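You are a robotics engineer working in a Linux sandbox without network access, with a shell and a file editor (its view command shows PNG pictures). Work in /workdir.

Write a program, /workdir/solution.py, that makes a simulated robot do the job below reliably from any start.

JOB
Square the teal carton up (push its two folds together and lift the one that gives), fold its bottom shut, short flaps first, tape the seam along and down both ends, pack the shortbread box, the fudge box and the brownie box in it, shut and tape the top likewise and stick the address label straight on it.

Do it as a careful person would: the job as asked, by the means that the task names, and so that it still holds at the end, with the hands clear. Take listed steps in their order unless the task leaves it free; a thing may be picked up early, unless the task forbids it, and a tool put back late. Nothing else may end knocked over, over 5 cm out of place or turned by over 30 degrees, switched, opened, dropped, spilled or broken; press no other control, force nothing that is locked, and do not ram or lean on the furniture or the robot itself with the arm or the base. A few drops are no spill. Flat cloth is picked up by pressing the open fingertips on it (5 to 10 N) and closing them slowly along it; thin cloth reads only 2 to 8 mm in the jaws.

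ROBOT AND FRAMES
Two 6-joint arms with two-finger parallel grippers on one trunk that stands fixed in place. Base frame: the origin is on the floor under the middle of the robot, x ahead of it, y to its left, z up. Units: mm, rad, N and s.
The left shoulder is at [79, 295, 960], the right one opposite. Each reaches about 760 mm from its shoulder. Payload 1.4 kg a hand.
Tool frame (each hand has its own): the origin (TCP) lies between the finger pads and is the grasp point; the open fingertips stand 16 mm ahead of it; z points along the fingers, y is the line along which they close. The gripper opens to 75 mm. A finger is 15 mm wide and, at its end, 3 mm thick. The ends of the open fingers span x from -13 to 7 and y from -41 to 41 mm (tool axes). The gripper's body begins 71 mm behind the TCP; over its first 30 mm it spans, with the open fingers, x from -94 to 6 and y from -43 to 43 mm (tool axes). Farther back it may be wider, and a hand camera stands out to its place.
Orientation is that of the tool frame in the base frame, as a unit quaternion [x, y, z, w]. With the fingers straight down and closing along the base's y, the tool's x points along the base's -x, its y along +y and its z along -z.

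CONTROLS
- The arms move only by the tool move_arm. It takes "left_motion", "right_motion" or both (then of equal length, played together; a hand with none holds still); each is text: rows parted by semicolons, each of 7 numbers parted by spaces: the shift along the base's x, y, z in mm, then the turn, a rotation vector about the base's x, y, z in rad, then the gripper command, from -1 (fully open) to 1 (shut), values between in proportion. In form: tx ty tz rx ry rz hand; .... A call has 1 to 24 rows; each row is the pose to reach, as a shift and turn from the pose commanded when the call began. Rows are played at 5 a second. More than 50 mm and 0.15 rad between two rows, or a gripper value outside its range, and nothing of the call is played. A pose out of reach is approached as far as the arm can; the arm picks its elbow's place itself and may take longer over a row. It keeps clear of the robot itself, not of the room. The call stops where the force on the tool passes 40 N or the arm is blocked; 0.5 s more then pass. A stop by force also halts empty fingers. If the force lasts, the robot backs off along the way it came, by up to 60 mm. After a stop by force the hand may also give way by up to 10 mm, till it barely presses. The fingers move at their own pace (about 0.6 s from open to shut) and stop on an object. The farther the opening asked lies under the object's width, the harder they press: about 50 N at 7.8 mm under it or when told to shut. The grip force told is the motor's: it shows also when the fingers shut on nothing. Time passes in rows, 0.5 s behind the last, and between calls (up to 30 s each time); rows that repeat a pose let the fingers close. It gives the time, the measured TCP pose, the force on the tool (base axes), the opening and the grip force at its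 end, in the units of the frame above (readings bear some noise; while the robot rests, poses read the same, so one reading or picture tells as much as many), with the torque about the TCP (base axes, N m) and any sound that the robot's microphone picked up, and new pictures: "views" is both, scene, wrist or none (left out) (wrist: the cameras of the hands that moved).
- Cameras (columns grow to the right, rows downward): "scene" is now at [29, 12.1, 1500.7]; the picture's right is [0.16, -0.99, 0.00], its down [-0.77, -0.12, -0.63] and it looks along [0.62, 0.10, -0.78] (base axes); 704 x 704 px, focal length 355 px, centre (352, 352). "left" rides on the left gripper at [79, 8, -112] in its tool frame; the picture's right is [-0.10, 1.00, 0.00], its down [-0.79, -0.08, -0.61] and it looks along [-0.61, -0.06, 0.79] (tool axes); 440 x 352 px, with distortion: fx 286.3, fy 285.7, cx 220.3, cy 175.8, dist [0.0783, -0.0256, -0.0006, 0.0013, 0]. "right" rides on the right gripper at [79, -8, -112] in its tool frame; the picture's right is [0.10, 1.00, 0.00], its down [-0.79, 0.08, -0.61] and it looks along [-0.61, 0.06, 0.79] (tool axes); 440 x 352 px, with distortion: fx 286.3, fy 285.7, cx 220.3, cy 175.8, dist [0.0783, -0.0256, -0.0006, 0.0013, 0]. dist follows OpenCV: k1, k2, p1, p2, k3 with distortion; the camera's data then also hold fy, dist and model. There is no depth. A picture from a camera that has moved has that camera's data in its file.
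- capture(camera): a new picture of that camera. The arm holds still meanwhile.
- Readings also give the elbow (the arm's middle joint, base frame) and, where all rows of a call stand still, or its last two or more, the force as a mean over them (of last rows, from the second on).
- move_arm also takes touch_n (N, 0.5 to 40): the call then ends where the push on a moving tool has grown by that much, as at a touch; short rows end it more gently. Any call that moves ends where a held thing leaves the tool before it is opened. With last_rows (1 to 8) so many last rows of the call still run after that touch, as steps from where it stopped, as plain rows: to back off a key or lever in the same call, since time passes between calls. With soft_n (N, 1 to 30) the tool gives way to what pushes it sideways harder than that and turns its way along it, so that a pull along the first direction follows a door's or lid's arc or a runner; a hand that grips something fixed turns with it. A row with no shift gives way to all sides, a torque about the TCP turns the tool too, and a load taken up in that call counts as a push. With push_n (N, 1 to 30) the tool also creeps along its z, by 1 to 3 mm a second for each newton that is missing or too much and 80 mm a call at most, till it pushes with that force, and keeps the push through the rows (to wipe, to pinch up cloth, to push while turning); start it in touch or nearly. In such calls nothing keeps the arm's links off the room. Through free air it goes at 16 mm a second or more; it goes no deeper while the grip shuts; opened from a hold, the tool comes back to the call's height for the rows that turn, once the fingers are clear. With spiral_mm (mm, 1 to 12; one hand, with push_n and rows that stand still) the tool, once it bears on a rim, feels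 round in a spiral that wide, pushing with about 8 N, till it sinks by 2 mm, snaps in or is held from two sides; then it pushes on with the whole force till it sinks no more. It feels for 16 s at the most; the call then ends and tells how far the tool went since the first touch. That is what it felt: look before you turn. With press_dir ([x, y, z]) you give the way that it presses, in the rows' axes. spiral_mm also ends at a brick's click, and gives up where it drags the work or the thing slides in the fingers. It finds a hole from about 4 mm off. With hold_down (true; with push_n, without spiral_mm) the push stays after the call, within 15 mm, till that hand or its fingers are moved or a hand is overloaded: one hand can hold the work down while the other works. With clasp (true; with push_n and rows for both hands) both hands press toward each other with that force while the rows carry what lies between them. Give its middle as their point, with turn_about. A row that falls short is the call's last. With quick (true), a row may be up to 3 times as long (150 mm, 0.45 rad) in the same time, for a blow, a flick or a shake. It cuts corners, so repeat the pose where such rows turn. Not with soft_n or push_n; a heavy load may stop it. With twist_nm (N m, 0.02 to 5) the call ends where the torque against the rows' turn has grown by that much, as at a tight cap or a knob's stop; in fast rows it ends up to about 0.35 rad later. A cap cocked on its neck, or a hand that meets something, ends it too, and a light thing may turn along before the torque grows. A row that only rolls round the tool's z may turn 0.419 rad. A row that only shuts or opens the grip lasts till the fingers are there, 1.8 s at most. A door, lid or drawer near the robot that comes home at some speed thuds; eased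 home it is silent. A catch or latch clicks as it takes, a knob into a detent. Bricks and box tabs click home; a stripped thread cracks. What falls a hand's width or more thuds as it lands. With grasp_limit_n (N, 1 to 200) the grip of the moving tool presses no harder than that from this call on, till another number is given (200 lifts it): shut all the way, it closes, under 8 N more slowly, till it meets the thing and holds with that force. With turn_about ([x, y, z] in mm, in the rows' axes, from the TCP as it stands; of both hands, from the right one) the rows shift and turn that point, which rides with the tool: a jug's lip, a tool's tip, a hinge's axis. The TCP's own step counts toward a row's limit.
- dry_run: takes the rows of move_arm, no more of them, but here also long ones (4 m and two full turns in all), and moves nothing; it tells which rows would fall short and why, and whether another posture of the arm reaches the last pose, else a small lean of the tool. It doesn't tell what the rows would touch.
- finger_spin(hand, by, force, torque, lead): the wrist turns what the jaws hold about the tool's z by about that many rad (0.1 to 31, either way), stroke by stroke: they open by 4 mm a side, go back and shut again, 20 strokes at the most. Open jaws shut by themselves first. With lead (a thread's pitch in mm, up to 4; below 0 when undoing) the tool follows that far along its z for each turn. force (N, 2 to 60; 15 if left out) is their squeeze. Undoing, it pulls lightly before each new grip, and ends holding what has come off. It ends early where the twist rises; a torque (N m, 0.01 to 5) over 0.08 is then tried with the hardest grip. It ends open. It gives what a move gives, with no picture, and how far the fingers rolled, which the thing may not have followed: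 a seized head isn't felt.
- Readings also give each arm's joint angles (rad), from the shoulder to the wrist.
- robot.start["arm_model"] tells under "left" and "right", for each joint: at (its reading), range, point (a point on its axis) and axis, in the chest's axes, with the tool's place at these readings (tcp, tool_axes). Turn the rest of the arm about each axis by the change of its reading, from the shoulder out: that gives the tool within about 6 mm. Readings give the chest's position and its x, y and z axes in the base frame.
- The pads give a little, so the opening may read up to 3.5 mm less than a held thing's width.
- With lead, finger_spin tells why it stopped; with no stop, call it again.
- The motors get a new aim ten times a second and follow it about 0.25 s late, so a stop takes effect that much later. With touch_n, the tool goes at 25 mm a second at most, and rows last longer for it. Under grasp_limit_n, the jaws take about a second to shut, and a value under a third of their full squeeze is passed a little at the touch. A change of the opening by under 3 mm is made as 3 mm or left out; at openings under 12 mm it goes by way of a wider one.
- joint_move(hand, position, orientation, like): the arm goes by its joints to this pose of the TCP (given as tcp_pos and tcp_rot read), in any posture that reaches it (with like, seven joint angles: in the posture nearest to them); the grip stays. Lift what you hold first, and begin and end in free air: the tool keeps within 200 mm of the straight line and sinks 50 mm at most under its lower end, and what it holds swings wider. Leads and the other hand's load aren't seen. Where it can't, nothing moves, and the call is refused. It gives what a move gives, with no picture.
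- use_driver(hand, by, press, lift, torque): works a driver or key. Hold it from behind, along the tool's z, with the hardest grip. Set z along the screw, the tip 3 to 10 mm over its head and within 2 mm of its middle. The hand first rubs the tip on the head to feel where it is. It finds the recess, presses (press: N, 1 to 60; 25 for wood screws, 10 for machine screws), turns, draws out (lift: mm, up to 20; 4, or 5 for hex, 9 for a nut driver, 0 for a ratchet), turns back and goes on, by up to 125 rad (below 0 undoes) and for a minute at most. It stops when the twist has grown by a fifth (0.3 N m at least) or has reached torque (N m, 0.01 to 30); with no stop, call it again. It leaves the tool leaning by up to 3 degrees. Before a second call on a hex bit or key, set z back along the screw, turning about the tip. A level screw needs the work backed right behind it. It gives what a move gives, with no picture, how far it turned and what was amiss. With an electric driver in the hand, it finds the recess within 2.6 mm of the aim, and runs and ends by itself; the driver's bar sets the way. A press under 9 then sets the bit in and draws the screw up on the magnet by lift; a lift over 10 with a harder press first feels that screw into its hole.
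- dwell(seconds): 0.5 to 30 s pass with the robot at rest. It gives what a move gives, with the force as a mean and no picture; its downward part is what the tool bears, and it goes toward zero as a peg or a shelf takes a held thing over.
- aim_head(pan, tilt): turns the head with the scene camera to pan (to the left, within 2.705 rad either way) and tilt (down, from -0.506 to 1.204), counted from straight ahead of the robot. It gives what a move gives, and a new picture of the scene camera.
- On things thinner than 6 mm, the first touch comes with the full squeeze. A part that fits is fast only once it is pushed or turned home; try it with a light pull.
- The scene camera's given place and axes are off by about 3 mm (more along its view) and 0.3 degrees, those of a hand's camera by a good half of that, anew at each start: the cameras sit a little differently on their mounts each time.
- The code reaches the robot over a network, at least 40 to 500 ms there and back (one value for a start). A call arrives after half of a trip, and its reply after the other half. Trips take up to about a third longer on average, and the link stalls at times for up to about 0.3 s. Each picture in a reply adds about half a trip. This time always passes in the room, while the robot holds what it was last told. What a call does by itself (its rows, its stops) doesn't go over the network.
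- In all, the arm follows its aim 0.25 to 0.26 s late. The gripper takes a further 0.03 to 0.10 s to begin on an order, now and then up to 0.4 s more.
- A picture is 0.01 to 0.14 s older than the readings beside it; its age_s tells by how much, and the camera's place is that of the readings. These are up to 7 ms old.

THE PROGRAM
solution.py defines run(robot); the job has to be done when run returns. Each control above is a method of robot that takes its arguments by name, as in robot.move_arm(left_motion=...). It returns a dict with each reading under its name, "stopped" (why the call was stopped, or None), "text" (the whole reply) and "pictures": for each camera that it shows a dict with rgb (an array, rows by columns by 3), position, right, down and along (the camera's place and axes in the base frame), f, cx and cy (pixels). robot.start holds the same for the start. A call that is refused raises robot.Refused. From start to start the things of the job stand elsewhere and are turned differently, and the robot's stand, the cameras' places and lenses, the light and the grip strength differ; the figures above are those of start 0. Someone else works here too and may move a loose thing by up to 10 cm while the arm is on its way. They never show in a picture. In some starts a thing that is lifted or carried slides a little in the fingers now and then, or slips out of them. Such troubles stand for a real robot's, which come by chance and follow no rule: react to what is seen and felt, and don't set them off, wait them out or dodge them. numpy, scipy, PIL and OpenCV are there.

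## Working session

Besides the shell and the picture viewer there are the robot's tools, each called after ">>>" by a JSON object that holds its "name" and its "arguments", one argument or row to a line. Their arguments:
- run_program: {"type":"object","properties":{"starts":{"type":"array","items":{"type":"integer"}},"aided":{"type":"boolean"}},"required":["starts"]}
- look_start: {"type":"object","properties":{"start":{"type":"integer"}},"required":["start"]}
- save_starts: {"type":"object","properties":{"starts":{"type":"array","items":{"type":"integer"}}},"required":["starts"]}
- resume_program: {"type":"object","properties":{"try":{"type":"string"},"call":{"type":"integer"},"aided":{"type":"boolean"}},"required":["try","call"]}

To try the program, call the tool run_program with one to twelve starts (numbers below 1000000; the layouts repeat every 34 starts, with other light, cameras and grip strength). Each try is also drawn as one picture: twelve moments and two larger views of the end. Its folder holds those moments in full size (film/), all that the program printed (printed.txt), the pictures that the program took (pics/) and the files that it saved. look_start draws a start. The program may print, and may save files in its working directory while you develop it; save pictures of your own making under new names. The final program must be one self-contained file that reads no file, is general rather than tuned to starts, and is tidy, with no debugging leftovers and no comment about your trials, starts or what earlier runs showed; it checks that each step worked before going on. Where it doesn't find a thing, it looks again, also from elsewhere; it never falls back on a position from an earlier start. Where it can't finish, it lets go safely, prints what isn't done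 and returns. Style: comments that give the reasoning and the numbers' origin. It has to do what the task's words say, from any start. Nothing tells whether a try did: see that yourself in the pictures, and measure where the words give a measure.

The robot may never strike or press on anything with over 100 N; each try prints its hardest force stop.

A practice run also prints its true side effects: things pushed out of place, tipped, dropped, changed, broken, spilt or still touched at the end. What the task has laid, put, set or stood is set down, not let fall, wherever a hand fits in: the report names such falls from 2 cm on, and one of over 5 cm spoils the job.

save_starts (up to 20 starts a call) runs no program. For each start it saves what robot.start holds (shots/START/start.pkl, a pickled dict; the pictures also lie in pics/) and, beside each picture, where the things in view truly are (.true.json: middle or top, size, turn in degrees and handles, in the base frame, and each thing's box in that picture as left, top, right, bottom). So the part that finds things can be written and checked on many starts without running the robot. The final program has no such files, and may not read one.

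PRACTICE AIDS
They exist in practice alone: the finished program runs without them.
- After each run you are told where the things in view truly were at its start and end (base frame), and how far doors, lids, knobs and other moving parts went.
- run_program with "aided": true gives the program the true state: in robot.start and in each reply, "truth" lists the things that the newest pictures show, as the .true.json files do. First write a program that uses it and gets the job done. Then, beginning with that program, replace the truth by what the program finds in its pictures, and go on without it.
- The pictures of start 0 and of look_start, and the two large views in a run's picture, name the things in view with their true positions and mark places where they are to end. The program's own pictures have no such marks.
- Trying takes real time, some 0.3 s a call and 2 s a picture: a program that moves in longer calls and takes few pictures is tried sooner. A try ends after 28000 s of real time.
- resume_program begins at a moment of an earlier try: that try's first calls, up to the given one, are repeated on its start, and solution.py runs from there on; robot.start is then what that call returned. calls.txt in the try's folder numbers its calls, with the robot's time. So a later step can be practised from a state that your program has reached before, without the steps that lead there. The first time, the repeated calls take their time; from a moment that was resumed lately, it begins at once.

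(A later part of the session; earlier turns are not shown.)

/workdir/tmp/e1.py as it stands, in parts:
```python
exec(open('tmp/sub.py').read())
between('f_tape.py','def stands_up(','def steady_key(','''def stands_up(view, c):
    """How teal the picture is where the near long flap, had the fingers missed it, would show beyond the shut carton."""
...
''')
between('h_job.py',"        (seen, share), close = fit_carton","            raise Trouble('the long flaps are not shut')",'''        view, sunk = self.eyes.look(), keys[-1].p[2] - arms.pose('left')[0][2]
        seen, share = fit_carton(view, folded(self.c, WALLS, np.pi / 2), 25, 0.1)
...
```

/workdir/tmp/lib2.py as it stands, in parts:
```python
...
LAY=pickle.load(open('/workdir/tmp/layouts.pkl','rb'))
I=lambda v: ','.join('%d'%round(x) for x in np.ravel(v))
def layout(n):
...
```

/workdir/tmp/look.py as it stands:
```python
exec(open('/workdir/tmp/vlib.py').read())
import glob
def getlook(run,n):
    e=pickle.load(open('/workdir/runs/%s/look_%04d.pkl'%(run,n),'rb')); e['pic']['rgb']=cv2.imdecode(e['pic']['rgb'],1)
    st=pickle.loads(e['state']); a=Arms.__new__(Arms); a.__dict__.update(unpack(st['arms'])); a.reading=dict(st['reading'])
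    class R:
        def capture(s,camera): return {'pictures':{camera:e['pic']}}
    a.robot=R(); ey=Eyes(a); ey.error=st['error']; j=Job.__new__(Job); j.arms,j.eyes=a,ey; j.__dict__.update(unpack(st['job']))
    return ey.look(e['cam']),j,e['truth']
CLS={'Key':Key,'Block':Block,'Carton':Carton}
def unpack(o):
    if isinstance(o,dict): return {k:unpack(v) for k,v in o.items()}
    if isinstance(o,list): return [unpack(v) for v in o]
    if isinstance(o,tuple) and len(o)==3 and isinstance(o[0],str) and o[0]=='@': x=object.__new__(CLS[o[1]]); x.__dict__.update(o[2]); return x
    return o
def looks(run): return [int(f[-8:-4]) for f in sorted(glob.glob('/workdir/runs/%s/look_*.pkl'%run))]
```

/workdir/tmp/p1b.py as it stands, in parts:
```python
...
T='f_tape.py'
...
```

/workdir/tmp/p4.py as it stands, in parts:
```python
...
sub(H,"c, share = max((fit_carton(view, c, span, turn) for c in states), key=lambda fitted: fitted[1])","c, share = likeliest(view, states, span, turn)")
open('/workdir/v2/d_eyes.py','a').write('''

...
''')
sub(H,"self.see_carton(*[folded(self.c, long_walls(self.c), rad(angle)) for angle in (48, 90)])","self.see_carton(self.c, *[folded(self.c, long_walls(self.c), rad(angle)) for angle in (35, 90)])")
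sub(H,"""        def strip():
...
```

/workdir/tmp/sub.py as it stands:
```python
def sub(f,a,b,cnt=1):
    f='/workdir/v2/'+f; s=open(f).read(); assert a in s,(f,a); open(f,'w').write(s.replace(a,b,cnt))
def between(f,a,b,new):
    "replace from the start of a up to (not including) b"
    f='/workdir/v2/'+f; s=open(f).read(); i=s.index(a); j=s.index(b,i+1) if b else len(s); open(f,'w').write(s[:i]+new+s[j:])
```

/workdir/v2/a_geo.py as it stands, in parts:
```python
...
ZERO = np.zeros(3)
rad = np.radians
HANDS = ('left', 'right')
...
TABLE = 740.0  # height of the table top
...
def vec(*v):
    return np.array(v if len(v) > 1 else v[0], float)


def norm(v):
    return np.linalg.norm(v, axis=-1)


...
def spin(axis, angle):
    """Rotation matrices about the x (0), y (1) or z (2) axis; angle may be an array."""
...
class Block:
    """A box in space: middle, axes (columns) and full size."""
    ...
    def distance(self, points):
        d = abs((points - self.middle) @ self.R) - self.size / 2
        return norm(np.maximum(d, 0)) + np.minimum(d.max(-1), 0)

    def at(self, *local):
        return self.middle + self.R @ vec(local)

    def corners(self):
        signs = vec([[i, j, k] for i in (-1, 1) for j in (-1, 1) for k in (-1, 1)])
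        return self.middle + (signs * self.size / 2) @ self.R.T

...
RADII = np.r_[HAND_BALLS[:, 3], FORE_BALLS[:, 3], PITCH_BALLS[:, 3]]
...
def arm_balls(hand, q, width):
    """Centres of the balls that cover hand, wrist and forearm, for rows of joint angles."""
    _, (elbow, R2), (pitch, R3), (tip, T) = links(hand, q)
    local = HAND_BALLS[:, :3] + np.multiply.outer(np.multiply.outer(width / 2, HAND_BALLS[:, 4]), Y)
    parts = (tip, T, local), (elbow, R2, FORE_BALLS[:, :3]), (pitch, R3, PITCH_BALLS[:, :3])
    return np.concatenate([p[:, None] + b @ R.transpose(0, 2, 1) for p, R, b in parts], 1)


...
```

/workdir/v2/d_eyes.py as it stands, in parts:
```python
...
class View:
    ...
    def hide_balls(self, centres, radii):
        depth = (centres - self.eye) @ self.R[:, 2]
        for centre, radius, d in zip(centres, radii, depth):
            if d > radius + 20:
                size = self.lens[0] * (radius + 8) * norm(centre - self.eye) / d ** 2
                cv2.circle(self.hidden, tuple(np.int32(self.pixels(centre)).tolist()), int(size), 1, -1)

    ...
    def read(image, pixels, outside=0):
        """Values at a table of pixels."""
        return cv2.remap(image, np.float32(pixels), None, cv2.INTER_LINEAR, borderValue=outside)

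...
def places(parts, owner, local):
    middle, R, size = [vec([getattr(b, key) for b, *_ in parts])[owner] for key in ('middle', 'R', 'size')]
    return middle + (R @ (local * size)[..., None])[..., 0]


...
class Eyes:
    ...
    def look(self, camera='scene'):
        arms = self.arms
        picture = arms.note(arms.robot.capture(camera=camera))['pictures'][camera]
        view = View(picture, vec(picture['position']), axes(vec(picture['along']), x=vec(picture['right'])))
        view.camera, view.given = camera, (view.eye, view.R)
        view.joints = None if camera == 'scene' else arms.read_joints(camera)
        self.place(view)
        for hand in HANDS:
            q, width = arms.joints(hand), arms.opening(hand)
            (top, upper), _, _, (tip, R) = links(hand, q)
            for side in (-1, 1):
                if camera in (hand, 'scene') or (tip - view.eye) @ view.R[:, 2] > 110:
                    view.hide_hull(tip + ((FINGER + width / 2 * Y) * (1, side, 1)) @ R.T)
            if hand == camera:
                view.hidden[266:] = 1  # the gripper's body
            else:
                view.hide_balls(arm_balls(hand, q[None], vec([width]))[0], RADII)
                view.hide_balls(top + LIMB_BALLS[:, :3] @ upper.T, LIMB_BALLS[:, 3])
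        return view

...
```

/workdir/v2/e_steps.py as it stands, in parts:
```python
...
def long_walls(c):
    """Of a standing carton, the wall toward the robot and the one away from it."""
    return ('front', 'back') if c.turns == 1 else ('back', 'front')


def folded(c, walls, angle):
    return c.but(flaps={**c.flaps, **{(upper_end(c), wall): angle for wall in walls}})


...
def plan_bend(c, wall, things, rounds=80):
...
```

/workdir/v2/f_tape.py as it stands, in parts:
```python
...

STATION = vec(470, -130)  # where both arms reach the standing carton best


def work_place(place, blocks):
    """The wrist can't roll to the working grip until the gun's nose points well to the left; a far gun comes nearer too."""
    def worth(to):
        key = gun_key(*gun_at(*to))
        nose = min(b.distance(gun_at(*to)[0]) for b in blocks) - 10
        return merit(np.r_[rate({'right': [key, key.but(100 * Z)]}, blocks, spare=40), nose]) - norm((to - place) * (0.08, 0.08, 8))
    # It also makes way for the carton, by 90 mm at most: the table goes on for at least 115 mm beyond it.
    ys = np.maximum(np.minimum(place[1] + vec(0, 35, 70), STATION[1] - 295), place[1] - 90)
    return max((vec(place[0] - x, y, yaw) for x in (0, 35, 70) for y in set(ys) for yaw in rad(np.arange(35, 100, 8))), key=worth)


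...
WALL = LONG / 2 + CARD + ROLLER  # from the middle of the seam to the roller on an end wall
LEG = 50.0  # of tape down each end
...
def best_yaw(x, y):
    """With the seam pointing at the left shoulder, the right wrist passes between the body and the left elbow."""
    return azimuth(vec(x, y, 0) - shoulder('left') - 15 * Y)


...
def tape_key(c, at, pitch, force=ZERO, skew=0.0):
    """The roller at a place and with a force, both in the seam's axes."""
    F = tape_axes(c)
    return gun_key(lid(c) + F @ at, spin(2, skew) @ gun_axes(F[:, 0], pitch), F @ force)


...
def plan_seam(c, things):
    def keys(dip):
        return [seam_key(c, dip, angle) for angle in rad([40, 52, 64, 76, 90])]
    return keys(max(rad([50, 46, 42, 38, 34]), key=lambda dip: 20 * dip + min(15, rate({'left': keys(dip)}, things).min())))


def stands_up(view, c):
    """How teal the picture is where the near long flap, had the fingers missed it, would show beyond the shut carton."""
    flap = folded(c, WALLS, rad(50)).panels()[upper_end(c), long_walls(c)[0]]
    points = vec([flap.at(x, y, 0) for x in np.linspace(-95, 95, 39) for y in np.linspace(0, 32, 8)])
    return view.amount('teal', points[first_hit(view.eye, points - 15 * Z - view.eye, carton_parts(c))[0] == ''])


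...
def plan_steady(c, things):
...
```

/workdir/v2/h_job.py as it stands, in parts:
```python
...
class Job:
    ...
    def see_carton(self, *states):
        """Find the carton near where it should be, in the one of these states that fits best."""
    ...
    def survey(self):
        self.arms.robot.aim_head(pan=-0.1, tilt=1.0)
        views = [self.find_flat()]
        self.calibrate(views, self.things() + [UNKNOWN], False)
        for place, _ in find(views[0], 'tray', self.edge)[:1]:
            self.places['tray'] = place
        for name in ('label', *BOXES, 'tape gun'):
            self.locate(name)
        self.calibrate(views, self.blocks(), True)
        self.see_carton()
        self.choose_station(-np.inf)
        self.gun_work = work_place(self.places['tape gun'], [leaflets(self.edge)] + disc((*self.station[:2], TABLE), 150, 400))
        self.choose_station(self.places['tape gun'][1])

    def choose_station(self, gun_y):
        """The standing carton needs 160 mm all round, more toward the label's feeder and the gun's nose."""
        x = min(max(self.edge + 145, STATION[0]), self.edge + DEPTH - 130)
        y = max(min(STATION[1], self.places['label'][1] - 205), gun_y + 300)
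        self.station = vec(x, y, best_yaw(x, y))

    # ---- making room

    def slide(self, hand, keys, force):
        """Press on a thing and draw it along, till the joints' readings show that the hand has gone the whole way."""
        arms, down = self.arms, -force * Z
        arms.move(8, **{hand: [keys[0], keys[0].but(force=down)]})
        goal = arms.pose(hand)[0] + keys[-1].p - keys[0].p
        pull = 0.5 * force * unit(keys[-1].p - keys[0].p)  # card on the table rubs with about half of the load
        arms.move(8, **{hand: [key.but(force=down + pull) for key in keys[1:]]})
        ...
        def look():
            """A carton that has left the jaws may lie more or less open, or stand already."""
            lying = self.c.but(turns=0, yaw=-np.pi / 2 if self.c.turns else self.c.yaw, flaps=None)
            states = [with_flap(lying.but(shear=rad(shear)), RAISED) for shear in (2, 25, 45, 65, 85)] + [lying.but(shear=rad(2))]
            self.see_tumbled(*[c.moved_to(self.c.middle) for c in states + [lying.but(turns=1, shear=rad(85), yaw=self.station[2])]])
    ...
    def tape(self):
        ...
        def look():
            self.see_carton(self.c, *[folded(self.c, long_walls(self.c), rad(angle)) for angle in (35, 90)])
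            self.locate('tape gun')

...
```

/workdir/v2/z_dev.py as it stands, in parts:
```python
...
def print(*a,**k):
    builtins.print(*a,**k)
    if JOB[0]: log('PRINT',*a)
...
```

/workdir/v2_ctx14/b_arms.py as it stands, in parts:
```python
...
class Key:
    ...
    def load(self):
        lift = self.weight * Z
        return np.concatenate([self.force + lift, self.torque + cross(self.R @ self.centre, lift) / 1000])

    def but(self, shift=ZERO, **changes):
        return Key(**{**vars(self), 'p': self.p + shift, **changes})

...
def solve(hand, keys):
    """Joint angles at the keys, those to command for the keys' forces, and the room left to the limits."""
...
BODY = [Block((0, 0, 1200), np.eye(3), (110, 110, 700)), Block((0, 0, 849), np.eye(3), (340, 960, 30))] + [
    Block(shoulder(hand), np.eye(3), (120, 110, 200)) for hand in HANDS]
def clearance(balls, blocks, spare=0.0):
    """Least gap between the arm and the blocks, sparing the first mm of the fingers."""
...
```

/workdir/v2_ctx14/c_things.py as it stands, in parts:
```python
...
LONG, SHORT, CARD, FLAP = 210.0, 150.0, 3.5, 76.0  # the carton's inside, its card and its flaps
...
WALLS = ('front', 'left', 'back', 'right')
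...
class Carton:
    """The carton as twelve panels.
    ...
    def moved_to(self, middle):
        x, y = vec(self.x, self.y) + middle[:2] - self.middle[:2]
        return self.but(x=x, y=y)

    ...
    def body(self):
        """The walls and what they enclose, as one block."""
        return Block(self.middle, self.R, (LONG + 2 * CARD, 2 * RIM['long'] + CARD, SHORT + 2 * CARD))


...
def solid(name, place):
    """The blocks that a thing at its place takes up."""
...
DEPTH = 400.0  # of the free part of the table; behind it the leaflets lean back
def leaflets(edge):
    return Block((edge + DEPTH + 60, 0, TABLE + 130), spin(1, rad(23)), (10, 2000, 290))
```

View /workdir/tmp/s.png

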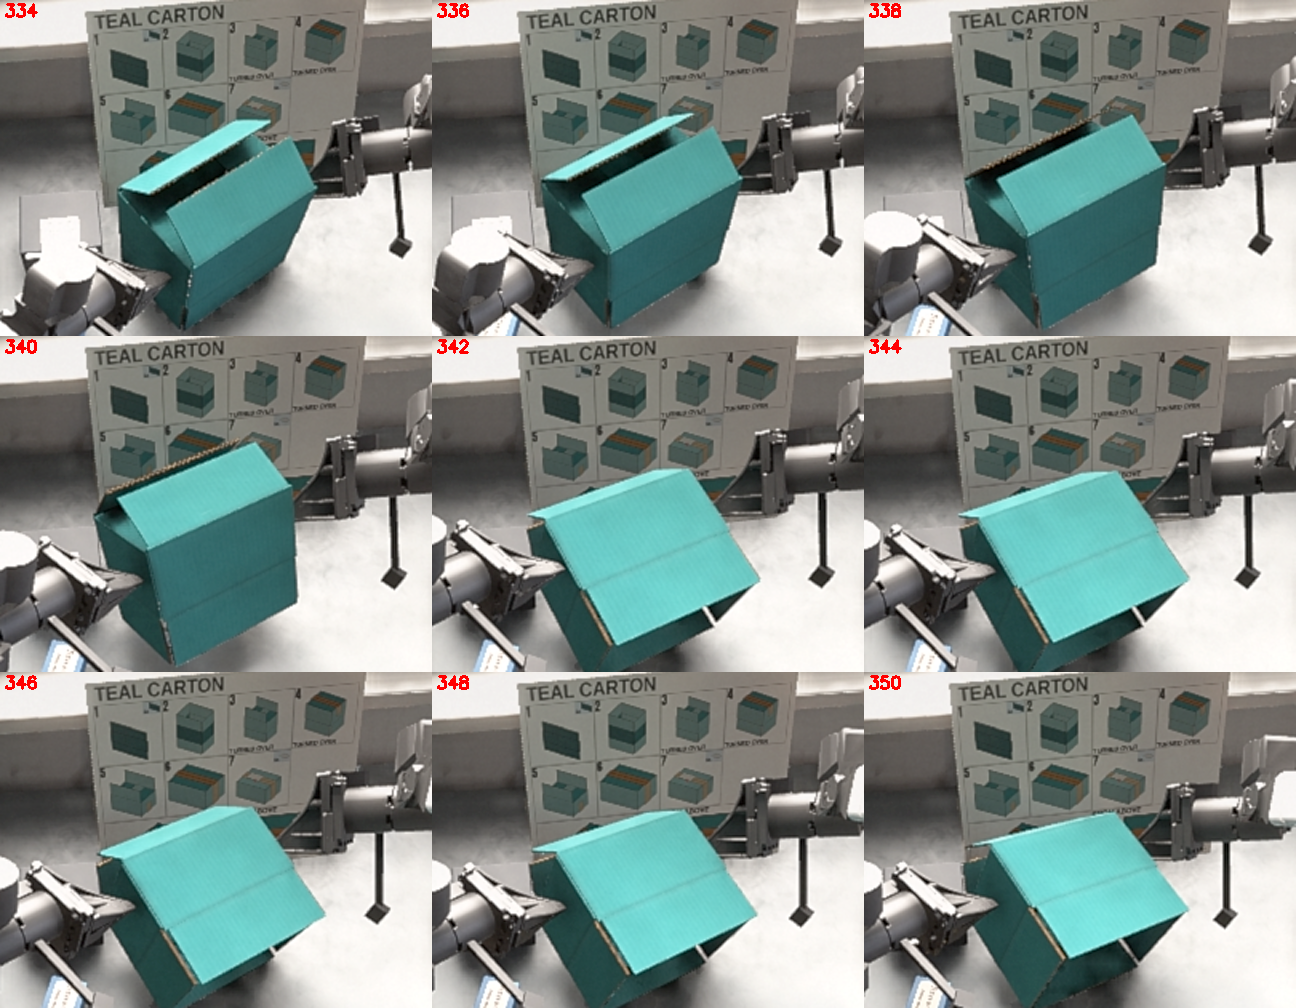

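```bash
cd /workdir; cat tmp/sweep.py; cat tmp/vlib.py
```

```text
"""planning-only run of the Job on the layouts: perfect arms, believed = true"""
import sys,traceback
exec(open('/workdir/tmp/lib2.py').read())
class Fake:
    def __init__(s,n):
        s.start=pickle.load(open(f'/workdir/shots/{n}/start.pkl','rb')); s.t=0
        s.P={h:(vec(s.start[h+'_tcp_pos']),Rotation.from_quat(s.start[h+'_tcp_rot']).as_matrix(),-1) for h in SIDE}
    def rep(s):
        r={'stopped':None,'text':'heard snap rip'}
        for h,(p,R,g) in s.P.items():
            q,_=inverse(h,p+16*R[:,2],R); k=SIDE[h]
            if s.arms and s.arms.pending.get(h) is not None: q=s.arms.pending[h]
            r.update({h+'_tcp_pos':p,h+'_tcp_rot':Rotation.from_matrix(R).as_quat(),h+'_grip_width':37.5*(1-g),h+'_joint angles':[-k*q[0],q[1],0,q[2],q[3],k*q[4]+np.pi/2,-k*q[5]]})
        return r
    arms=None
    def move_arm(s,**kw):
        for h in SIDE:
            if h+'_motion' in kw:
                rows=kw[h+'_motion'].split(';'); v=vec([float(x) for x in rows[-1].split()]); p,R,g=s.P[h]; s.P[h]=(p+v[:3],from_vector(v[3:6])@R,v[6])
        s.t+=0.8+len(rows)/5
        return s.rep()
    def __getattr__(s,k): return lambda **kw:s.rep()
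_play=Arms.play
def play(s,rows,o): s.pending={**getattr(s,'pending',{}),**{h:solve(h,[r[-1][3]])[0][0] for h,r in rows.items()}}; s.robot.arms=s; _play(s,rows,o)
Arms.play=play
LOG=[]
def spy(name,pick):
    f=globals()[name]
    def g(*a,**k):
        r=f(*a,**k); m=pick(r,a)
        if m is not None: LOG.append((name[5:9],m))
        return r
    globals()[name]=g
mn=lambda m:int(np.min(m))
spy('plan_pry',lambda r,a:mn(r[2])); spy('plan_swing',lambda r,a:mn(r[2])); spy('plan_bend',lambda r,a:mn(r[2])); spy('plan_short',lambda r,a:mn(r[1])); spy('plan_lay_down',lambda r,a:mn(r[1])); spy('plan_upright',lambda r,a:r[0][0]+str(mn(r[2]))+' '+I(r[3]*(1,57,100))); spy('plan_steady',lambda r,a:mn(r[1]))
spy('plan_rake',lambda r,a:'%d,%d'%(mn(r[2]),57*r[1][0])); spy('plan_pack',lambda r,a:mn(r[2])); spy('plan_press',lambda r,a:mn(r[2])); spy('plan_label',lambda r,a:mn(r[2])); spy('plan_pivot',lambda r,a:mn(r[1]))
spy('plan_relay',lambda r,a:r and '%s%s>%s:%d'%(a[1][0],r[1][0].upper(),I(r[4].middle[:2]),r[0]))
class Dry(Job):
    def setup(s,n):
        C,B=layout(n); T=LAY[n]; s.edge=T['swirl lollipop']['centre'][0]-158; s.c=C; yn=T['swirl lollipop']['centre'][1]-463; yn=yn-60*(yn%50!=45)
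        s.true={k:vec(*B[k].middle[:2],azimuth(B[k].R[:,0])) for k in BOXES}; t=T['address label']; s.true['label']=vec(*t['centre'][:2],rad(t['yaw']+90))
        rng=np.random.default_rng(n); s.true['tape gun']=vec(s.edge+220,min(yn-373+rng.uniform(-15,15),C.y-365),rad(5+rng.uniform(-12,12))); s.places['tray']=vec(s.edge+220,yn+463,0); s.yn=yn
    def find_flat(s): travel(s.arms,[UNKNOWN],**REST)
    def calibrate(s,v,blocks,near):
        for h in HANDS:
            for k in calibration_keys(h,s.c,blocks,near) if FULL else []: s.reach(blocks,**{h:k})
    def locate(s,name):
        p=s.places.pop(name,None); p=s.true[name] if p is None else p
        s.park(blocks=[UNKNOWN])
        if FULL: s.look_at(*p[:2],LOOKS[name][2],200+1.2*LOOKS[name][3])
        s.places[name]=p
    def see_tumbled(s,*st):
        s.park(blocks=[b for c in st for b in c.blocks()]); s.look_at(*st[0].middle[:2],110,380,[vec(29,12,1500)],[b for c in st for b in c.blocks()]); s.c=st[1]; s.see_carton()
    def look_again(s,*a): pass
    def carton_unmoved(s): pass
    def hold(s,*a): pass
    def see_label(s): s.see_carton(); return label_place(s.c)
    def see_carton(s,*st):
        st=st or [s.c]; s.park(blocks=[b for c in st for b in c.blocks()]); s.c=st[0]
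    def pry_flap(s):
        keys=plan_pry(s.c,s.things())[0]; s.reach(**{h:k[0] for h,k in keys.items()}); s.arms.move(**{h:k[1:] for h,k in keys.items()}); s.c=with_flap(s.c,RAISED); s.see_carton()
    def attempt(s,step,*a,**k): return step(*a)
Eyes.look=lambda s,c='scene':None
taped=lambda *a:True; find=lambda *a:[]; fit_carton=lambda v,c,*a:(c,1)
args=sys.argv[1:]; FULL='full' in args; upto=int(([a[2:] for a in args if a.startswith('to')]+[99])[0])
for n in [int(a) for a in args if a.isdigit()]:
    LOG.clear(); job=Dry(Fake(n)); job.setup(n); t=time.time(); end='ok'
    try:
        for i,(name,step) in enumerate(job.steps()[:upto]): step(); LOG.append(('|',''))
    except Trouble as e: end='FAIL %s %s'%(e,[(f.name,f.lineno) for f in traceback.extract_tb(e.__traceback__)][1:-1])
    print(n,'e%d y%d'%(job.edge,job.yn),I(job.station[:2]),' '.join('%s%s'%(a if a!='rela' else '',b) for a,b in LOG if a=='|' or not isinstance(b,int) or b<12 or a=='pres'),end,'%ds/%ds'%(job.arms.robot.t,time.time()-t),flush=True)
exec(open('/workdir/tmp/lib2.py').read()); exec(open('/workdir/v2/x_dev.py').read())
def load(d):
    D=pickle.load(open(d+'/data.pkl','rb'))
    for e in D: e['pic']['rgb']=cv2.imdecode(e['pic']['rgb'],1); e['T']={t['name']:t for t in e['truth'] or []}
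    return D
def given(p): return vec(p['position']),axes(vec(p['along']),x=vec(p['right']))
def draw(v,parts,reach=3,sc=2,box=None):
    im=cv2.resize(np.uint8(np.clip(v.rgb*np.where(v.hidden[...,None],0.5,1),0,255))[...,::-1].copy(),None,fx=sc,fy=sc,interpolation=cv2.INTER_CUBIC)
    o,l,n,px,f=v.edges(parts,reach); h=v.pixels(places(parts,o,l)); P=lambda p: tuple(np.int32((p+0.5)*sc*16-8).tolist())
    for a,b,g in zip(h,px,f):
        if g: cv2.line(im,P(a),P(b),(0,255,255),1,16,4)
        cv2.circle(im,P(a),16,(255,0,255) if g else (0,0,255),-1,16,4)
    return im if box is None else im[int(box[1]*sc):int(box[3]*sc),int(box[0]*sc):int(box[2]*sc)]
def sheet(ims,cols,out='/workdir/tmp/s.png'):
    H=max(i.shape[0] for i in ims);W=max(i.shape[1] for i in ims); ims=[cv2.copyMakeBorder(i,0,H-i.shape[0],0,W-i.shape[1],0) for i in ims]
    while len(ims)%cols: ims.append(ims[0]*0)
    cv2.imwrite(out,np.vstack([np.hstack(ims[i:i+cols]) for i in range(0,len(ims),cols)]))
class Replay:
    "arms stand-in for a saved picture"
    def __init__(s): s.zero={h:np.zeros(6) for h in HANDS}; s.robot=s
    def capture(s,camera): return {'pictures':{camera:s.e['pic']}}
    def note(s,r): return r
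    def read_joints(s,h): return s.e['q'][h]
    def joints(s,h): return s.e['q'][h]+s.zero[h]
    def opening(s,h): return s.e['w'][h]
def see(eyes,e): eyes.arms.e=e; return eyes.look(e['cam'])
def calib(d,verbose=True):
    D=load(d); eyes=Eyes(Replay()); E=[e for e in D if e['tag'] in('first','cal')]; V=[see(eyes,e) for e in E]; c0=true_flat(D); t=time.time()
    c,sh=eyes.calibrate(V,find_flat(V[0])[0])
    if verbose: print(d[-7:],'%.1fs'%(time.time()-t),vec(c.x-c0.x,c.y-c0.y,np.degrees(c.yaw-c0.yaw)),I(sh*100),*[e[:3].round(1) for e in eyes.error.values()],'\n   ',*[np.degrees(eyes.arms.zero[h]) for h in HANDS])
    return D,eyes,V,c

def true_flat(D):
    P={}
    for e in D:
        for n,t in e['T'].items():
            w=n.split()
            if not n.startswith('teal carton') or 'centre' not in t: continue
            if n.endswith('flap'): P[(TOP if w[3]=='top' else BOTTOM),w[2]]=t['centre']
            elif n.endswith('wall'): P[w[2]]=t['centre']
            elif n=='teal carton': P['front']=t['centre']
    def res(v):
        B=Carton(*v).panels(); return np.ravel([B[k].middle[:2]-p[:2] for k,p in P.items()])
    r=least_squares(res,[400,-100,-1.5]); assert r.fun.std()<1,r.fun
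    return Carton(*r.x)
def drawres(v,parts,reach=3,sc=1.2,mag=6):
    im=cv2.resize(np.uint8(np.clip(v.rgb,0,255))[:280,:,::-1].copy(),None,fx=sc,fy=sc,interpolation=cv2.INTER_CUBIC)
    o,l,n,px,f=v.edges(parts,reach); h=v.pixels(places(parts,o,l)); P=lambda p: tuple(np.int32((p+0.5)*sc*16-8).tolist())
    for a,b,g in zip(h,px,f):
        if g: cv2.line(im,P(a),P(a+(b-a)*mag),(0,0,255),1,16,4)
        else: cv2.circle(im,P(a),16,(255,0,0),-1,16,4)
    return im
def find_flat(view): return [flat_at(*find(view,'carton',table_edge(view))[0][0])]
def shot(n):
    s=pickle.load(open('/workdir/shots/%d/start.pkl'%n,'rb')); a=Arms.__new__(Arms); a.reading=s
    e=dict(tag='start',cam='scene',pic=s['pictures']['scene'],q={h:a.read_joints(h) for h in HANDS},w={h:75 for h in HANDS},T=LAY[n%34]); return e
def true_xy(T,name):
    if name in BOXES and name in T: return vec(*T[name]['centre'][:2],rad(T[name]['yaw'])),np.pi
    if name=='label' and 'address label' in T: t=T['address label']; return vec(*t['centre'][:2],rad(t['yaw']+90)),2*np.pi
    if name=='tape gun' and 'red tape gun' in T: t=T['red tape gun']; G=spin(2,rad(t['yaw'])); return vec(*(vec(t['centre'])+G@(GUN_CENTRE-vec(-141,46,0)))[:2],rad(t['yaw'])),2*np.pi
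    if name=='tray' and 'swirl lollipop' in T: p=T['swirl lollipop']['centre']; return vec(p[0]+62,p[1],0),np.pi
    return None,None
RUNS=['075_start24','075_start39','075_start48','075_start65','074_start24','074_start45','074_start9']
def dataset(d):
    import os
    D=load('runs/'+d); eyes=Eyes(Replay()); f='/workdir/tmp/cal_%s.pkl'%d
    if not os.path.exists(f):
        D,eyes,V,c=calib('runs/'+d,0); pickle.dump((eyes.error,eyes.arms.zero),open(f,'wb'))
    eyes.error,eyes.arms.zero=pickle.load(open(f,'rb'))
    T={}
    for e in D[::-1]: T.update(e['T'])
    out=[]
    for e in D: T={**T,**e['T']}; out.append((e,see(eyes,e),T))
    return out
```

```bash
cd /workdir; OMP_NUM_THREADS=1 python3 - <<'E'
exec(open('/workdir/tmp/lib2.py').read())
for n in range(34):
    C,B=layout(n); T=LAY[n]; edge=T['swirl lollipop']['centre'][0]-158; yn=T['swirl lollipop']['centre'][1]-463; yn=yn-60*(yn%50!=45)
    t=T['address label']; lab=vec(*t['centre'][:2],rad(t['yaw']+90))
    x=min(max(edge+145,470),edge+270); y=min(-130,lab[1]-205); yaw=best_yaw(x,y)
    def gap(c,blocks): 
        b=c.body(); pts=vec([b.at(i*108.5,j*(52 if c.turns==3 else 52),k*78.5) for i in np.linspace(-1,1,9) for j in (-1,0,1) for k in (-1,0,1)]); pts[:,2]=TABLE+30
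        return min(o.distance(pts).min() for o in blocks)
    F=solid('label',lab)[:1]; up=Carton(0,0,yaw,3,np.pi/2).moved_to(vec(x,y)); ly=Carton(0,0,yaw-rad(16),2,np.pi/2).moved_to(vec(x+5,y+30))
    print(n,'e%d yn%d'%(edge,yn),'label %d,%d,%d'%(lab[0]-edge,lab[1]-yn,np.degrees(lab[2])),'st',int(x),int(y),int(np.degrees(yaw)),'gap up %d ly %d leaf %d'%(gap(up,F),gap(ly,F),gap(up,[leaflets(edge)])),'gun~',int(yn-373))
E
```

```text
0 e340 yn-55 label 347,288,-25 st 485 -130 -46 gap up 255 ly 229 leaf 126 gun~ -428
1 e290 yn-155 label 299,273,-4 st 470 -130 -47 gap up 119 ly 99 leaf 92 gun~ -528
2 e240 yn-55 label 276,288,1 st 470 -130 -47 gap up 174 ly 154 leaf 46 gun~ -428
3 e190 yn-205 label 303,250,0 st 460 -160 -49 gap up 24 ly 3 leaf 11 gun~ -578
4 e240 yn-55 label 326,266,1 st 470 -130 -47 gap up 173 ly 149 leaf 46 gun~ -428
5 e340 yn-205 label 309,285,-20 st 485 -130 -46 gap up 122 ly 114 leaf 126 gun~ -578
6 e290 yn-155 label 303,250,0 st 470 -130 -47 gap up 108 ly 95 leaf 92 gun~ -528
7 e290 yn-205 label 303,250,0 st 470 -160 -49 gap up 94 ly 84 leaf 93 gun~ -578
8 e340 yn-155 label 303,250,0 st 485 -130 -46 gap up 134 ly 127 leaf 126 gun~ -528
9 e190 yn-105 label 303,250,0 st 460 -130 -48 gap up 85 ly 65 leaf 10 gun~ -478
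10 e290 yn-155 label 266,237,3 st 470 -130 -47 gap up 74 ly 58 leaf 92 gun~ -528
11 e190 yn-55 label 319,270,9 st 460 -130 -48 gap up 158 ly 136 leaf 10 gun~ -428
12 e340 yn-205 label 199,225,-12 st 485 -185 -49 gap up 35 ly 13 leaf 127 gun~ -578
13 e190 yn-205 label 303,250,0 st 460 -160 -49 gap up 24 ly 3 leaf 11 gun~ -578
14 e240 yn-155 label 303,250,0 st 470 -130 -47 gap up 71 ly 51 leaf 46 gun~ -528
15 e340 yn-155 label 320,273,-14 st 485 -130 -46 gap up 157 ly 144 leaf 126 gun~ -528
16 e240 yn-155 label 288,211,3 st 470 -149 -48 gap up 46 ly 29 leaf 47 gun~ -528
17 e240 yn-105 label 290,214,-9 st 470 -130 -47 gap up 67 ly 42 leaf 46 gun~ -478
18 e240 yn-105 label 317,264,10 st 470 -130 -47 gap up 131 ly 106 leaf 46 gun~ -478
19 e290 yn-55 label 303,250,0 st 470 -130 -47 gap up 176 ly 151 leaf 92 gun~ -428
20 e190 yn-105 label 315,276,-4 st 460 -130 -48 gap up 114 ly 93 leaf 10 gun~ -478
21 e190 yn-105 label 340,275,-1 st 460 -130 -48 gap up 123 ly 100 leaf 10 gun~ -478
22 e240 yn-155 label 301,273,9 st 470 -130 -47 gap up 91 ly 66 leaf 46 gun~ -528
23 e340 yn-205 label 321,281,7 st 485 -130 -46 gap up 138 ly 140 leaf 126 gun~ -578
24 e290 yn-55 label 303,250,0 st 470 -130 -47 gap up 176 ly 151 leaf 92 gun~ -428
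25 e240 yn-155 label 303,250,0 st 470 -130 -47 gap up 71 ly 51 leaf 46 gun~ -528
26 e240 yn-5 label 320,271,1 st 470 -130 -47 gap up 220 ly 197 leaf 46 gun~ -378
27 e290 yn-155 label 303,250,0 st 470 -130 -47 gap up 108 ly 95 leaf 92 gun~ -528
28 e240 yn-105 label 277,187,6 st 470 -130 -47 gap up 47 ly 29 leaf 46 gun~ -478
29 e190 yn-105 label 306,277,-8 st 460 -130 -48 gap up 114 ly 94 leaf 10 gun~ -478
30 e340 yn-55 label 330,266,6 st 485 -130 -46 gap up 237 ly 213 leaf 126 gun~ -428
31 e290 yn-205 label 324,261,20 st 470 -149 -48 gap up 124 ly 122 leaf 93 gun~ -578
32 e290 yn-155 label 297,277,4 st 470 -130 -47 gap up 124 ly 105 leaf 92 gun~ -528
33 e190 yn-5 label 298,252,1 st 460 -130 -48 gap up 184 ly 166 leaf 10 gun~ -378
```

```bash
cd /workdir; OMP_NUM_THREADS=1 python3 - <<'E'
exec(open('/workdir/tmp/look.py').read())
for run in ('094_start37','094_start13','094_start43','094_start54','104_start37'):
    last=None
    for n in looks(run):
        e=pickle.load(open('/workdir/runs/%s/look_%04d.pkl'%(run,n),'rb')); t=e['truth'].get('carton leaflet')
        if t and (last is None or norm(vec(t['centre'])-last)>3):
            last=vec(t['centre']); st=pickle.loads(e['state']); print(run,n,t['centre'],t['size'],t['yaw'],t.get('tilt'),t.get('foot_top_z'),'edge',st['job']['edge'])
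for n in (3,13,9,20,2,1,0): print(n,LAY[n].get('carton leaflet',{}).get('centre'),LAY[n]['swirl lollipop']['centre'])
E
sed -n 1,400p runs/094_start37/log.txt | grep -v "^[0-9]*      " | sed -n '/square/,/tape the/p' | cut -c1-120
```

```text
094_start37 9 [689.0, -230.0, 873.0] [420.0, 193.0, 265.0] -90.0 0 [740.0, 1005.0] edge 202.0
094_start37 179 [700.0, -228.0, 873.0] [420.0, 193.0, 265.0] -88.0 0 [740.0, 1005.0] edge 202.0
094_start37 192 [704.0, -229.0, 873.0] [420.0, 193.0, 265.0] -88.0 0 [740.0, 1005.0] edge 202.0
094_start13 15 [689.0, -230.0, 873.0] [420.0, 193.0, 265.0] -90.0 0 [740.0, 1005.0] edge 194.0
094_start43 7 [689.0, -130.0, 873.0] [420.0, 193.0, 265.0] -90.0 0 [740.0, 1005.0] edge 198.0
094_start43 327 [692.0, -131.0, 873.0] [420.0, 193.0, 265.0] -90.0 0 [740.0, 1005.0] edge 198.0
094_start43 472 [695.0, -130.0, 873.0] [420.0, 193.0, 265.0] -90.0 0 [740.0, 1005.0] edge 198.0
094_start43 512 [710.0, -125.0, 873.0] [420.0, 193.0, 265.0] -86.0 0 [740.0, 1005.0] edge 198.0
094_start43 549 [714.0, -124.0, 873.0] [420.0, 193.0, 265.0] -85.0 0 [740.0, 1005.0] edge 198.0
094_start54 13 [694.0, -135.0, 873.0] [420.0, 193.0, 265.0] -90.0 0 [740.0, 1005.0] edge 196.0
094_start54 439 [700.0, -135.0, 873.0] [420.0, 193.0, 265.0] -89.0 0 [740.0, 1005.0] edge 196.0
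104_start37 333 [706.0, -230.0, 873.0] [420.0, 193.0, 265.0] -88.0 0 [740.0, 1005.0] edge 202.0
3 None [348.0, 258.0, 779.0]
13 None [348.0, 258.0, 779.0]
9 None [348.0, 358.0, 779.0]
20 None [348.0, 358.0, 779.0]
2 None [398.0, 408.0, 779.0]
1 None [448.0, 308.0, 779.0]
0 None [498.0, 468.0, 779.0]
118 ===== 2 square the carton up 324.1
118 SWING
118 PRY_FLAP
118    plan_pry 21,8,10,20,20,79,14,32,22,18
121   carton 12 0.73 460,-234 y-90 t0 s2 f0,0,0,0 true 467,-241 y-90 t0 s2 f0,0,0,0
139   hold flap 2.9
146   carton 30 0.82 465,-239 y-88 t0 s2 f0,0,-32,0 true 469,-243 y-89 t0 s2 f0,0,-32,0
146   carton 30 0.84 466,-241 y-88 t0 s2 f0,0,-19,0 true 469,-243 y-89 t0 s2 f0,0,-32,0
146    plan_swing ('-89,74,45,50,-19', '13,1,53,14,100,44,74,51,35,84,21,23,34,56,99,17,52,50')
149   carton 12 0.88 464,-236 y-89 t0 s2 f0,0,-32,0 true 470,-243 y-89 t0 s2 f0,0,-32,0
151   hold flap 2.7
153   hold flap 2.7
159   hold flap 2.7
159 STAND
165   carton 30 0.92 474,-154 y-51 t1 s88 f-32,-2,3,6 true 478,-155 y-50 t1 s88 f-33,-2,3,6
165   carton 30 0.91 474,-153 y-51 t1 s87 f-32,-2,3,5 true 478,-155 y-50 t1 s87 f-33,-2,3,5
165 ===== 3 fold the bottom 457.9
165 CENTRE
165 BEND left
165    plan_bend ('right', '50,108,228,35,115,33')
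167   carton 12 0.96 475,-154 y-52 t1 s88 f-32,-2,3,6 true 479,-156 y-52 t1 s90 f-33,0,0,0
168   hold flap 2.7
174   hold flap 2.7
177   carton 30 0.93 476,-162 y-54 t1 s87 f-32,23,4,6 true 480,-164 y-52 t1 s87 f-32,23,4,6
177 BEND right
177    plan_bend ('right', '45,108,229,35,112,32')
179   carton 12 0.94 477,-162 y-53 t1 s87 f-33,22,4,7 true 480,-164 y-54 t1 s89 f-32,25,0,0
180   hold flap 2.5
186   hold flap 2.5
189   carton 30 0.89 480,-164 y-53 t1 s84 f-33,22,4,29 true 483,-166 y-52 t1 s84 f-32,22,4,29
189 CENTRE
189 FOLD_SHORT
189    plan_short 33,99,159,16,79,39,108,161,23,84,28,59,52
192   carton 12 0.95 479,-162 y-53 t1 s86 f-33,23,5,29 true 483,-167 y-54 t1 s86 f-32,25,0,25
205   carton 30 0.70 480,-165 y-54 t1 s90 f-33,90,5,90 true 483,-170 y-56 t1 s90 f-32,90,5,90
205 CENTRE
205 BEND back
205    plan_bend ('left', '40,73,165,22,52,68')
207   carton 12 0.75 480,-164 y-54 t1 s90 f-34,90,5,90 true 483,-169 y-54 t1 s87 f-32,81,-1,84
208   hold flap 2.7
214   hold flap 2.7
217   carton 30 0.69 483,-167 y-56 t1 s90 f-31,90,43,90 true 487,-168 y-57 t1 s90 f-32,90,43,90
217 BEND front
217    plan_bend ('left', '51,52,165,21,57,68')
220   carton 12 0.62 482,-167 y-55 t1 s90 f-31,90,43,90 true 487,-168 y-55 t1 s88 f-32,85,43,88
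221   hold flap 2.7
227   hold flap 2.9
230   carton 30 0.74 485,-161 y-56 t1 s90 f45,90,43,90 true 489,-165 y-57 t1 s90 f45,90,43,90
230 ===== 4 tape the bottom 652.8
```

```bash
cd /workdir; cat tmp/lib2.py | head -20; cat > tmp/st.py <<'E'
exec(open('/workdir/tmp/lib2.py').read())
way=[(-WALL,-LEG,85),(-104,12,86),(-75,12,95),(-45,12,105),(0,12,118),(40,12,132),(75,12,146),(WALL+10,18,146),(WALL,-LEG,146),(WALL,-LEG,130),(WALL+40,-LEG,130),(WALL+40,60,110)]
for turns in (1,3):
  for y in (-110,-130,-160,-190):
    out=[]
    for x in (430,445,460,475,490):
        row=[]
        for dy in (-3,0,3):
            c=Carton(0,0,best_yaw(x,y)+rad(dy),turns,np.pi/2).moved_to(vec(x,y)); c=folded(c,WALLS,np.pi/2)
            keys=[tape_key(c,vec(a,0,z),rad(p),-4*Z) for a,z,p in way]; q,aim,room=solve('right',keys)
            b=arm_balls('right',aim,np.zeros(len(q))); m=[clearance(bb,BODY) for bb in b]
            s=plan_steady(c,[])[1] if dy==0 else None
            row.append('%d'%min(m)+('(j%d s%d)'%(100*room.min(),s[-2:].min()) if dy==0 else ''))
        out.append('%d: '%x+'/'.join(row))
    print(turns,y,' | '.join(out),flush=True)
E
OMP_NUM_THREADS=1 python3 tmp/st.py
```

```text
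import pickle,numpy as np,glob,time
np.set_printoptions(precision=2,suppress=True,linewidth=170)
exec(''.join(open(f).read() for f in sorted(glob.glob('/workdir/v2/[a-h]_*.py'))))
LAY=pickle.load(open('/workdir/tmp/layouts.pkl','rb'))
I=lambda v: ','.join('%d'%round(x) for x in np.ravel(v))
def layout(n):
    T=LAY[n]; t=T.get('teal carton')
    if t: c=np.array(t['centre'][:2]); yaw=t['yaw']
    else:
        k=[k for k in T if k.startswith('teal carton') and 'axis' in T[k] and 'flap' in k and ('front' in k or 'back' in k or 'left' in k)]
        t=T[k[0]]; ax=np.array(t['axis'][:2]); ax=ax if ax[1]<0 else -ax; yaw=np.degrees(np.arctan2(ax[1],ax[0])); a=ax/np.linalg.norm(ax); U=np.array([-a[1],a[0]])
        c=np.array(t['centre'][:2])-a*{'front':0,'back':150,'left':-30}[k[0].split()[2]]-U*(1 if 'top' in k[0] else -1)*(85 if 'left' in k[0] else 89)
    C=Carton(*c,rad(yaw)); B={}
    for k in('shortbread box','fudge box','brownie box'): t=T[k]; B[k]=Block(t['centre'],spin(2,rad(t['yaw'])),t['size'])
    t=T['address label']; R=spin(2,rad(t['yaw'])); B['feeder']=Block(vec(*t['centre'][:2],777)+R@vec(0,38,0),R,(120,118,75))
    g=T.get('red tape gun',{'centre':list(C.at(373,29,0)[:2])+[769],'yaw':yaw+95}); R=spin(2,rad(g['yaw'])); c=vec(g['centre'])
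    B['roll']=Block(c+R@vec(28,12,0),R,(110,110,58)); B['handle']=Block(c+R@vec(-94,-17,0),R,(120,22,32)); B['nose']=Block(c+R@vec(110,-30,0),R,(90,60,58))
    B['leaflet']=Block((max(C.x+314,B['brownie box'].middle[0]+110),C.y-25,873),np.eye(3),(60,400,266))
    return C,B
1 -110 430: -8/-15(j65 s27)/-21 | 445: 0/-6(j65 s27)/-11 | 460: 9/3(j64 s26)/0 | 475: 19/12(j63 s27)/10 | 490: 29/22(j62 s27)/21
1 -130 430: -6/-13(j62 s27)/-17 | 445: 3/-4(j61 s27)/-6 | 460: 12/5(j61 s27)/4 | 475: 21/15(j60 s27)/15 | 490: 30/26(j59 s27)/26
1 -160 430: -2/-7(j56 s26)/-4 | 445: 6/2(j55 s26)/6 | 460: 15/13(j54 s26)/16 | 475: 25/23(j53 s27)/27 | 490: 35/34(j52 s28)/37
1 -190 430: 3/4(j49 s27)/12 | 445: 13/15(j48 s28)/22 | 460: 23/25(j47 s28)/31 | 475: 33/35(j46 s27)/41 | 490: 43/45(j46 s27)/44
3 -110 430: -8/-15(j33 s40)/-21 | 445: 0/-6(j31 s39)/-11 | 460: 10/3(j29 s38)/0 | 475: 19/13(j28 s38)/9 | 490: 27/23(j27 s37)/20
3 -130 430: -5/-13(j31 s39)/-17 | 445: 3/-3(j29 s39)/-6 | 460: 12/5(j27 s39)/4 | 475: 21/15(j25 s37)/15 | 490: 31/26(j24 s37)/26
3 -160 430: -2/-7(j27 s38)/-4 | 445: 6/2(j25 s37)/5 | 460: 15/13(j23 s37)/16 | 475: 25/23(j22 s35)/27 | 490: 35/33(j21 s36)/37
3 -190 430: 3/4(j23 s37)/6 | 445: 13/14(j21 s35)/10 | 460: 23/24(j19 s36)/16 | 475: 33/31(j18 s35)/23 | 490: 43/37(j17 s32)/25
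```

```bash
cd /workdir; python3 - <<'E'
exec(open('tmp/sub.py').read())
between('h_job.py','    def choose_station','    # ---- making room','''    def choose_station(self, gun_y):
        """The standing carton keeps off the leaflet, the label's feeder and the gun's nose.

        Where that brings it nearer to the robot it also goes to the right, so that the gun passes the robot's body.
        """
        x = min(max(self.edge + 145, STATION[0]), self.edge + DEPTH - 148)
        y, feeder = STATION[1] - 2 * max(0, STATION[0] - x), solid('label', self.places['label'])[0]
        while Block((x, y, TABLE), spin(2, best_yaw(x, y)), (LONG, SHORT, 400)).distance(feeder.corners()).min() < 50:
            y -= 5
        y = max(y, gun_y + 300)
        self.station = vec(x, y, best_yaw(x, y))

''')
sub('f_tape.py','STATION = vec(470, -130)','STATION = vec(475, -135)')
sub('f_tape.py','def work_place(place, blocks):','def work_place(place, station, blocks):')
sub('f_tape.py','STATION[1] - 295','station[1] - 295')
sub('h_job.py',"work_place(self.places['tape gun'], [leaflets","work_place(self.places['tape gun'], self.station, [leaflets")
sub('h_job.py','for angle in (35, 90)]','for angle in (48, 90)]')
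sub('d_eyes.py',"view.hide_balls(arm_balls(hand, q[None], vec([width]))[0], RADII)","view.hide_balls(arm_balls(hand, q[None], vec([width]))[0], np.minimum(RADII, 52))")
sub('f_tape.py',"def stands_up(","def stands_up(")
s=open('tmp/sweep.py').read()
s=s.replace("s.edge=T['swirl lollipop']['centre'][0]-158;","s.edge=T['swirl lollipop']['centre'][0]-158+6;")
s=s.replace("s.c=st[1]; s.see_carton()","s.see_carton()")
s=s.replace("taped=lambda *a:True;","stands_up=lambda *a:0; taped=lambda *a:True;").replace("'text':'heard snap rip'","'text':'heard rip'")
open('tmp/sweep.py','w').write(s)
E
grep -n "FORE_BALLS =" v2_ctx14/a_geo.py; export OMP_NUM_THREADS=1; (timeout 560 python3 tmp/sweep.py 3 9 11 12 33 > tmp/o1.txt 2>&1 & timeout 560 python3 tmp/sweep.py 13 20 21 29 16 > tmp/o2.txt 2>&1; wait); cat tmp/o1.txt tmp/o2.txt | cut -c1-420
```

```text
180:FORE_BALLS = vec([[245, 0, 60, 50], [185, 0, 60, 42], [125, 0, 55, 42], [65, 0, 40, 48], [0, 0, 10, 58]])
3 e196 y-205 448,-189 | sR>296,70:90 fR>256,-530:53 bR>256,-10:39 pres39 | swin-5 | | | uprir18 -50,-48,24 | pack8 | bend1 | | | pres21 | ok 981s/36s
9 e196 y-105 448,-184 | bR>256,190:49 pres39 sR>256,30:87 | | | stea8 | uprir16 -37,-44,19 | pack-2 fL>356,76:90 | bend0 | | | pres22 | ok 994s/35s
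11 e196 y-55 448,-184 | bR>276,-399:47 pres39 | | | stea0 | uprir16 -37,-44,19 | pack-127 sL>316,-4:85 | bend0 | | | pres22 | ok 955s/31s
12 e346 y-205 491,-210 | sR>406,31:28 pres39 rake20,1 bR>386,-529:64 | pry10 swin-10 | | pivo10 pivo10 FAIL a pose is out of the left arm's reach [('tape', 2471), ('attempt', 62), ('strip', 2469), ('shut_long', 2374), ('travel', 544), ('move', 327)] 343s/19s
33 e196 y-5 448,-170 | bR>256,-320:43 pres39 | | | stea-7 | uprir17 -47,-45,16 | pack-80 sL>296,90:90 pack-32 fL>356,110:90 pack7 | bend-1 | stea8 | | pres23 | ok 991s/38s
13 e196 y-205 448,-189 | fR>256,10:79 bR>256,-530:53 pres39 | swin-5 | | | uprir18 -50,-48,24 | | bend1 | | | pres21 | ok 955s/31s
20 e196 y-105 448,-185 | bR>256,-425:64 pres39 | | | | uprir16 -37,-44,19 | pack-21 sL>276,35:90 pack-14 fL>336,115:90 | bend0 | | | pres22 | ok 976s/35s
21 e196 y-105 448,-189 | bR>256,-430:62 pres39 | | | | uprir18 -50,-48,24 | pack-44 fL>276,-10:70 | bend1 | | | pres21 | ok 960s/32s
29 e196 y-105 448,-189 | bR>256,-431:58 pres45 | | | | uprir18 -50,-48,24 | pack-72 fL>336,89:90 | bend1 | | | pres21 | ok 957s/34s
16 e246 y-155 475,-155 | bR>366,114:42 pres39 fR>286,-446:74 | swin-7 | | | uprir20 -42,-43,18 | | | | | pres22 | ok 960s/31s
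```

```bash
cd /workdir; cat > tmp/st.py <<'E'
exec(open('/workdir/tmp/lib2.py').read())
for turns in (1,3):
  for y in (-160,-175,-190,-205,-220):
    out=[]
    for x in (435,450,475,491,505):
        c=Carton(0,0,best_yaw(x,y),turns,np.pi/2).moved_to(vec(x,y)); c=folded(folded(c,HANDS,np.pi/2),long_walls(c),rad(42))
        k=plan_seam(c,[]); r=solve('left',[k[0].but(40*Z,force=ZERO)]+k)[2]
        b=[plan_bend(folded(c,[w],0),w,[])[2].min() for w in long_walls(c)]
        out.append('%d: seam %d,%d bend %s'%(x,100*r[0],100*r[1:].min(),I(b)))
    print(turns,y,' | '.join(out),flush=True)
E
export OMP_NUM_THREADS=1; python3 tmp/st.py; sed "s/spy('plan_steady',lambda r,a:mn(r\[1\]))/spy('plan_steady',lambda r,a:I(r[1]))/" tmp/sweep.py > tmp/sw2.py; python3 tmp/sw2.py to5 33 11 | cut -c1-300
```

```text
1 -160 435: seam 71,76 bend 22,22 | 450: seam 60,74 bend 22,22 | 475: seam 37,69 bend 21,22 | 491: seam 22,56 bend 21,22 | 505: seam 8,42 bend 21,21
1 -175 435: seam 57,73 bend 22,22 | 450: seam 44,71 bend 21,22 | 475: seam 21,56 bend 21,21 | 491: seam 6,40 bend 21,21 | 505: seam -10,26 bend 21,21
1 -190 435: seam 40,70 bend 21,21 | 450: seam 28,62 bend 21,21 | 475: seam 5,39 bend 21,21 | 491: seam -10,24 bend 21,21 | 505: seam -22,10 bend 21,21
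1 -205 435: seam 24,58 bend 21,21 | 450: seam 11,45 bend 21,21 | 475: seam -10,22 bend 21,21 | 491: seam -25,7 bend 21,21 | 505: seam -10,23 bend 21,21
1 -220 435: seam 7,41 bend 21,21 | 450: seam -10,28 bend 21,21 | 475: seam -26,5 bend 21,21 | 491: seam -11,20 bend 21,21 | 505: seam -24,6 bend 21,21
3 -160 435: seam 101,104 bend 19,-8 | 450: seam 99,102 bend 19,-1 | 475: seam 87,98 bend 20,13 | 491: seam 79,95 bend 20,20 | 505: seam 68,89 bend 20,20
3 -175 435: seam 97,101 bend 19,-7 | 450: seam 91,99 bend 19,0 | 475: seam 79,95 bend 20,15 | 491: seam 66,88 bend 20,20 | 505: seam 52,77 bend 20,20
3 -190 435: seam 89,98 bend 19,-5 | 450: seam 82,96 bend 20,2 | 475: seam 65,87 bend 20,17 | 491: seam 49,74 bend 20,20 | 505: seam 35,59 bend 22,22
3 -205 435: seam 80,95 bend 19,-4 | 450: seam 71,91 bend 20,4 | 475: seam 47,72 bend 20,19 | 491: seam 32,56 bend 22,22 | 505: seam 18,42 bend 22,22
3 -220 435: seam 66,88 bend 19,-2 | 450: seam 53,78 bend 20,7 | 475: seam 30,54 bend 22,20 | 491: seam 14,38 bend 22,22 | 505: seam 0,24 bend 22,22
33 e196 y-5 448,-80 | bR>256,-320:43 pres39 | | | stea58,78,160,29,43,67,-7,208,110,116,28,26 | ok 396s/18s
11 e196 y-55 448,-139 | bR>276,-399:47 pres39 | | | stea65,75,171,24,36,61,-1,208,110,116,33,28 | ok 397s/18s
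```

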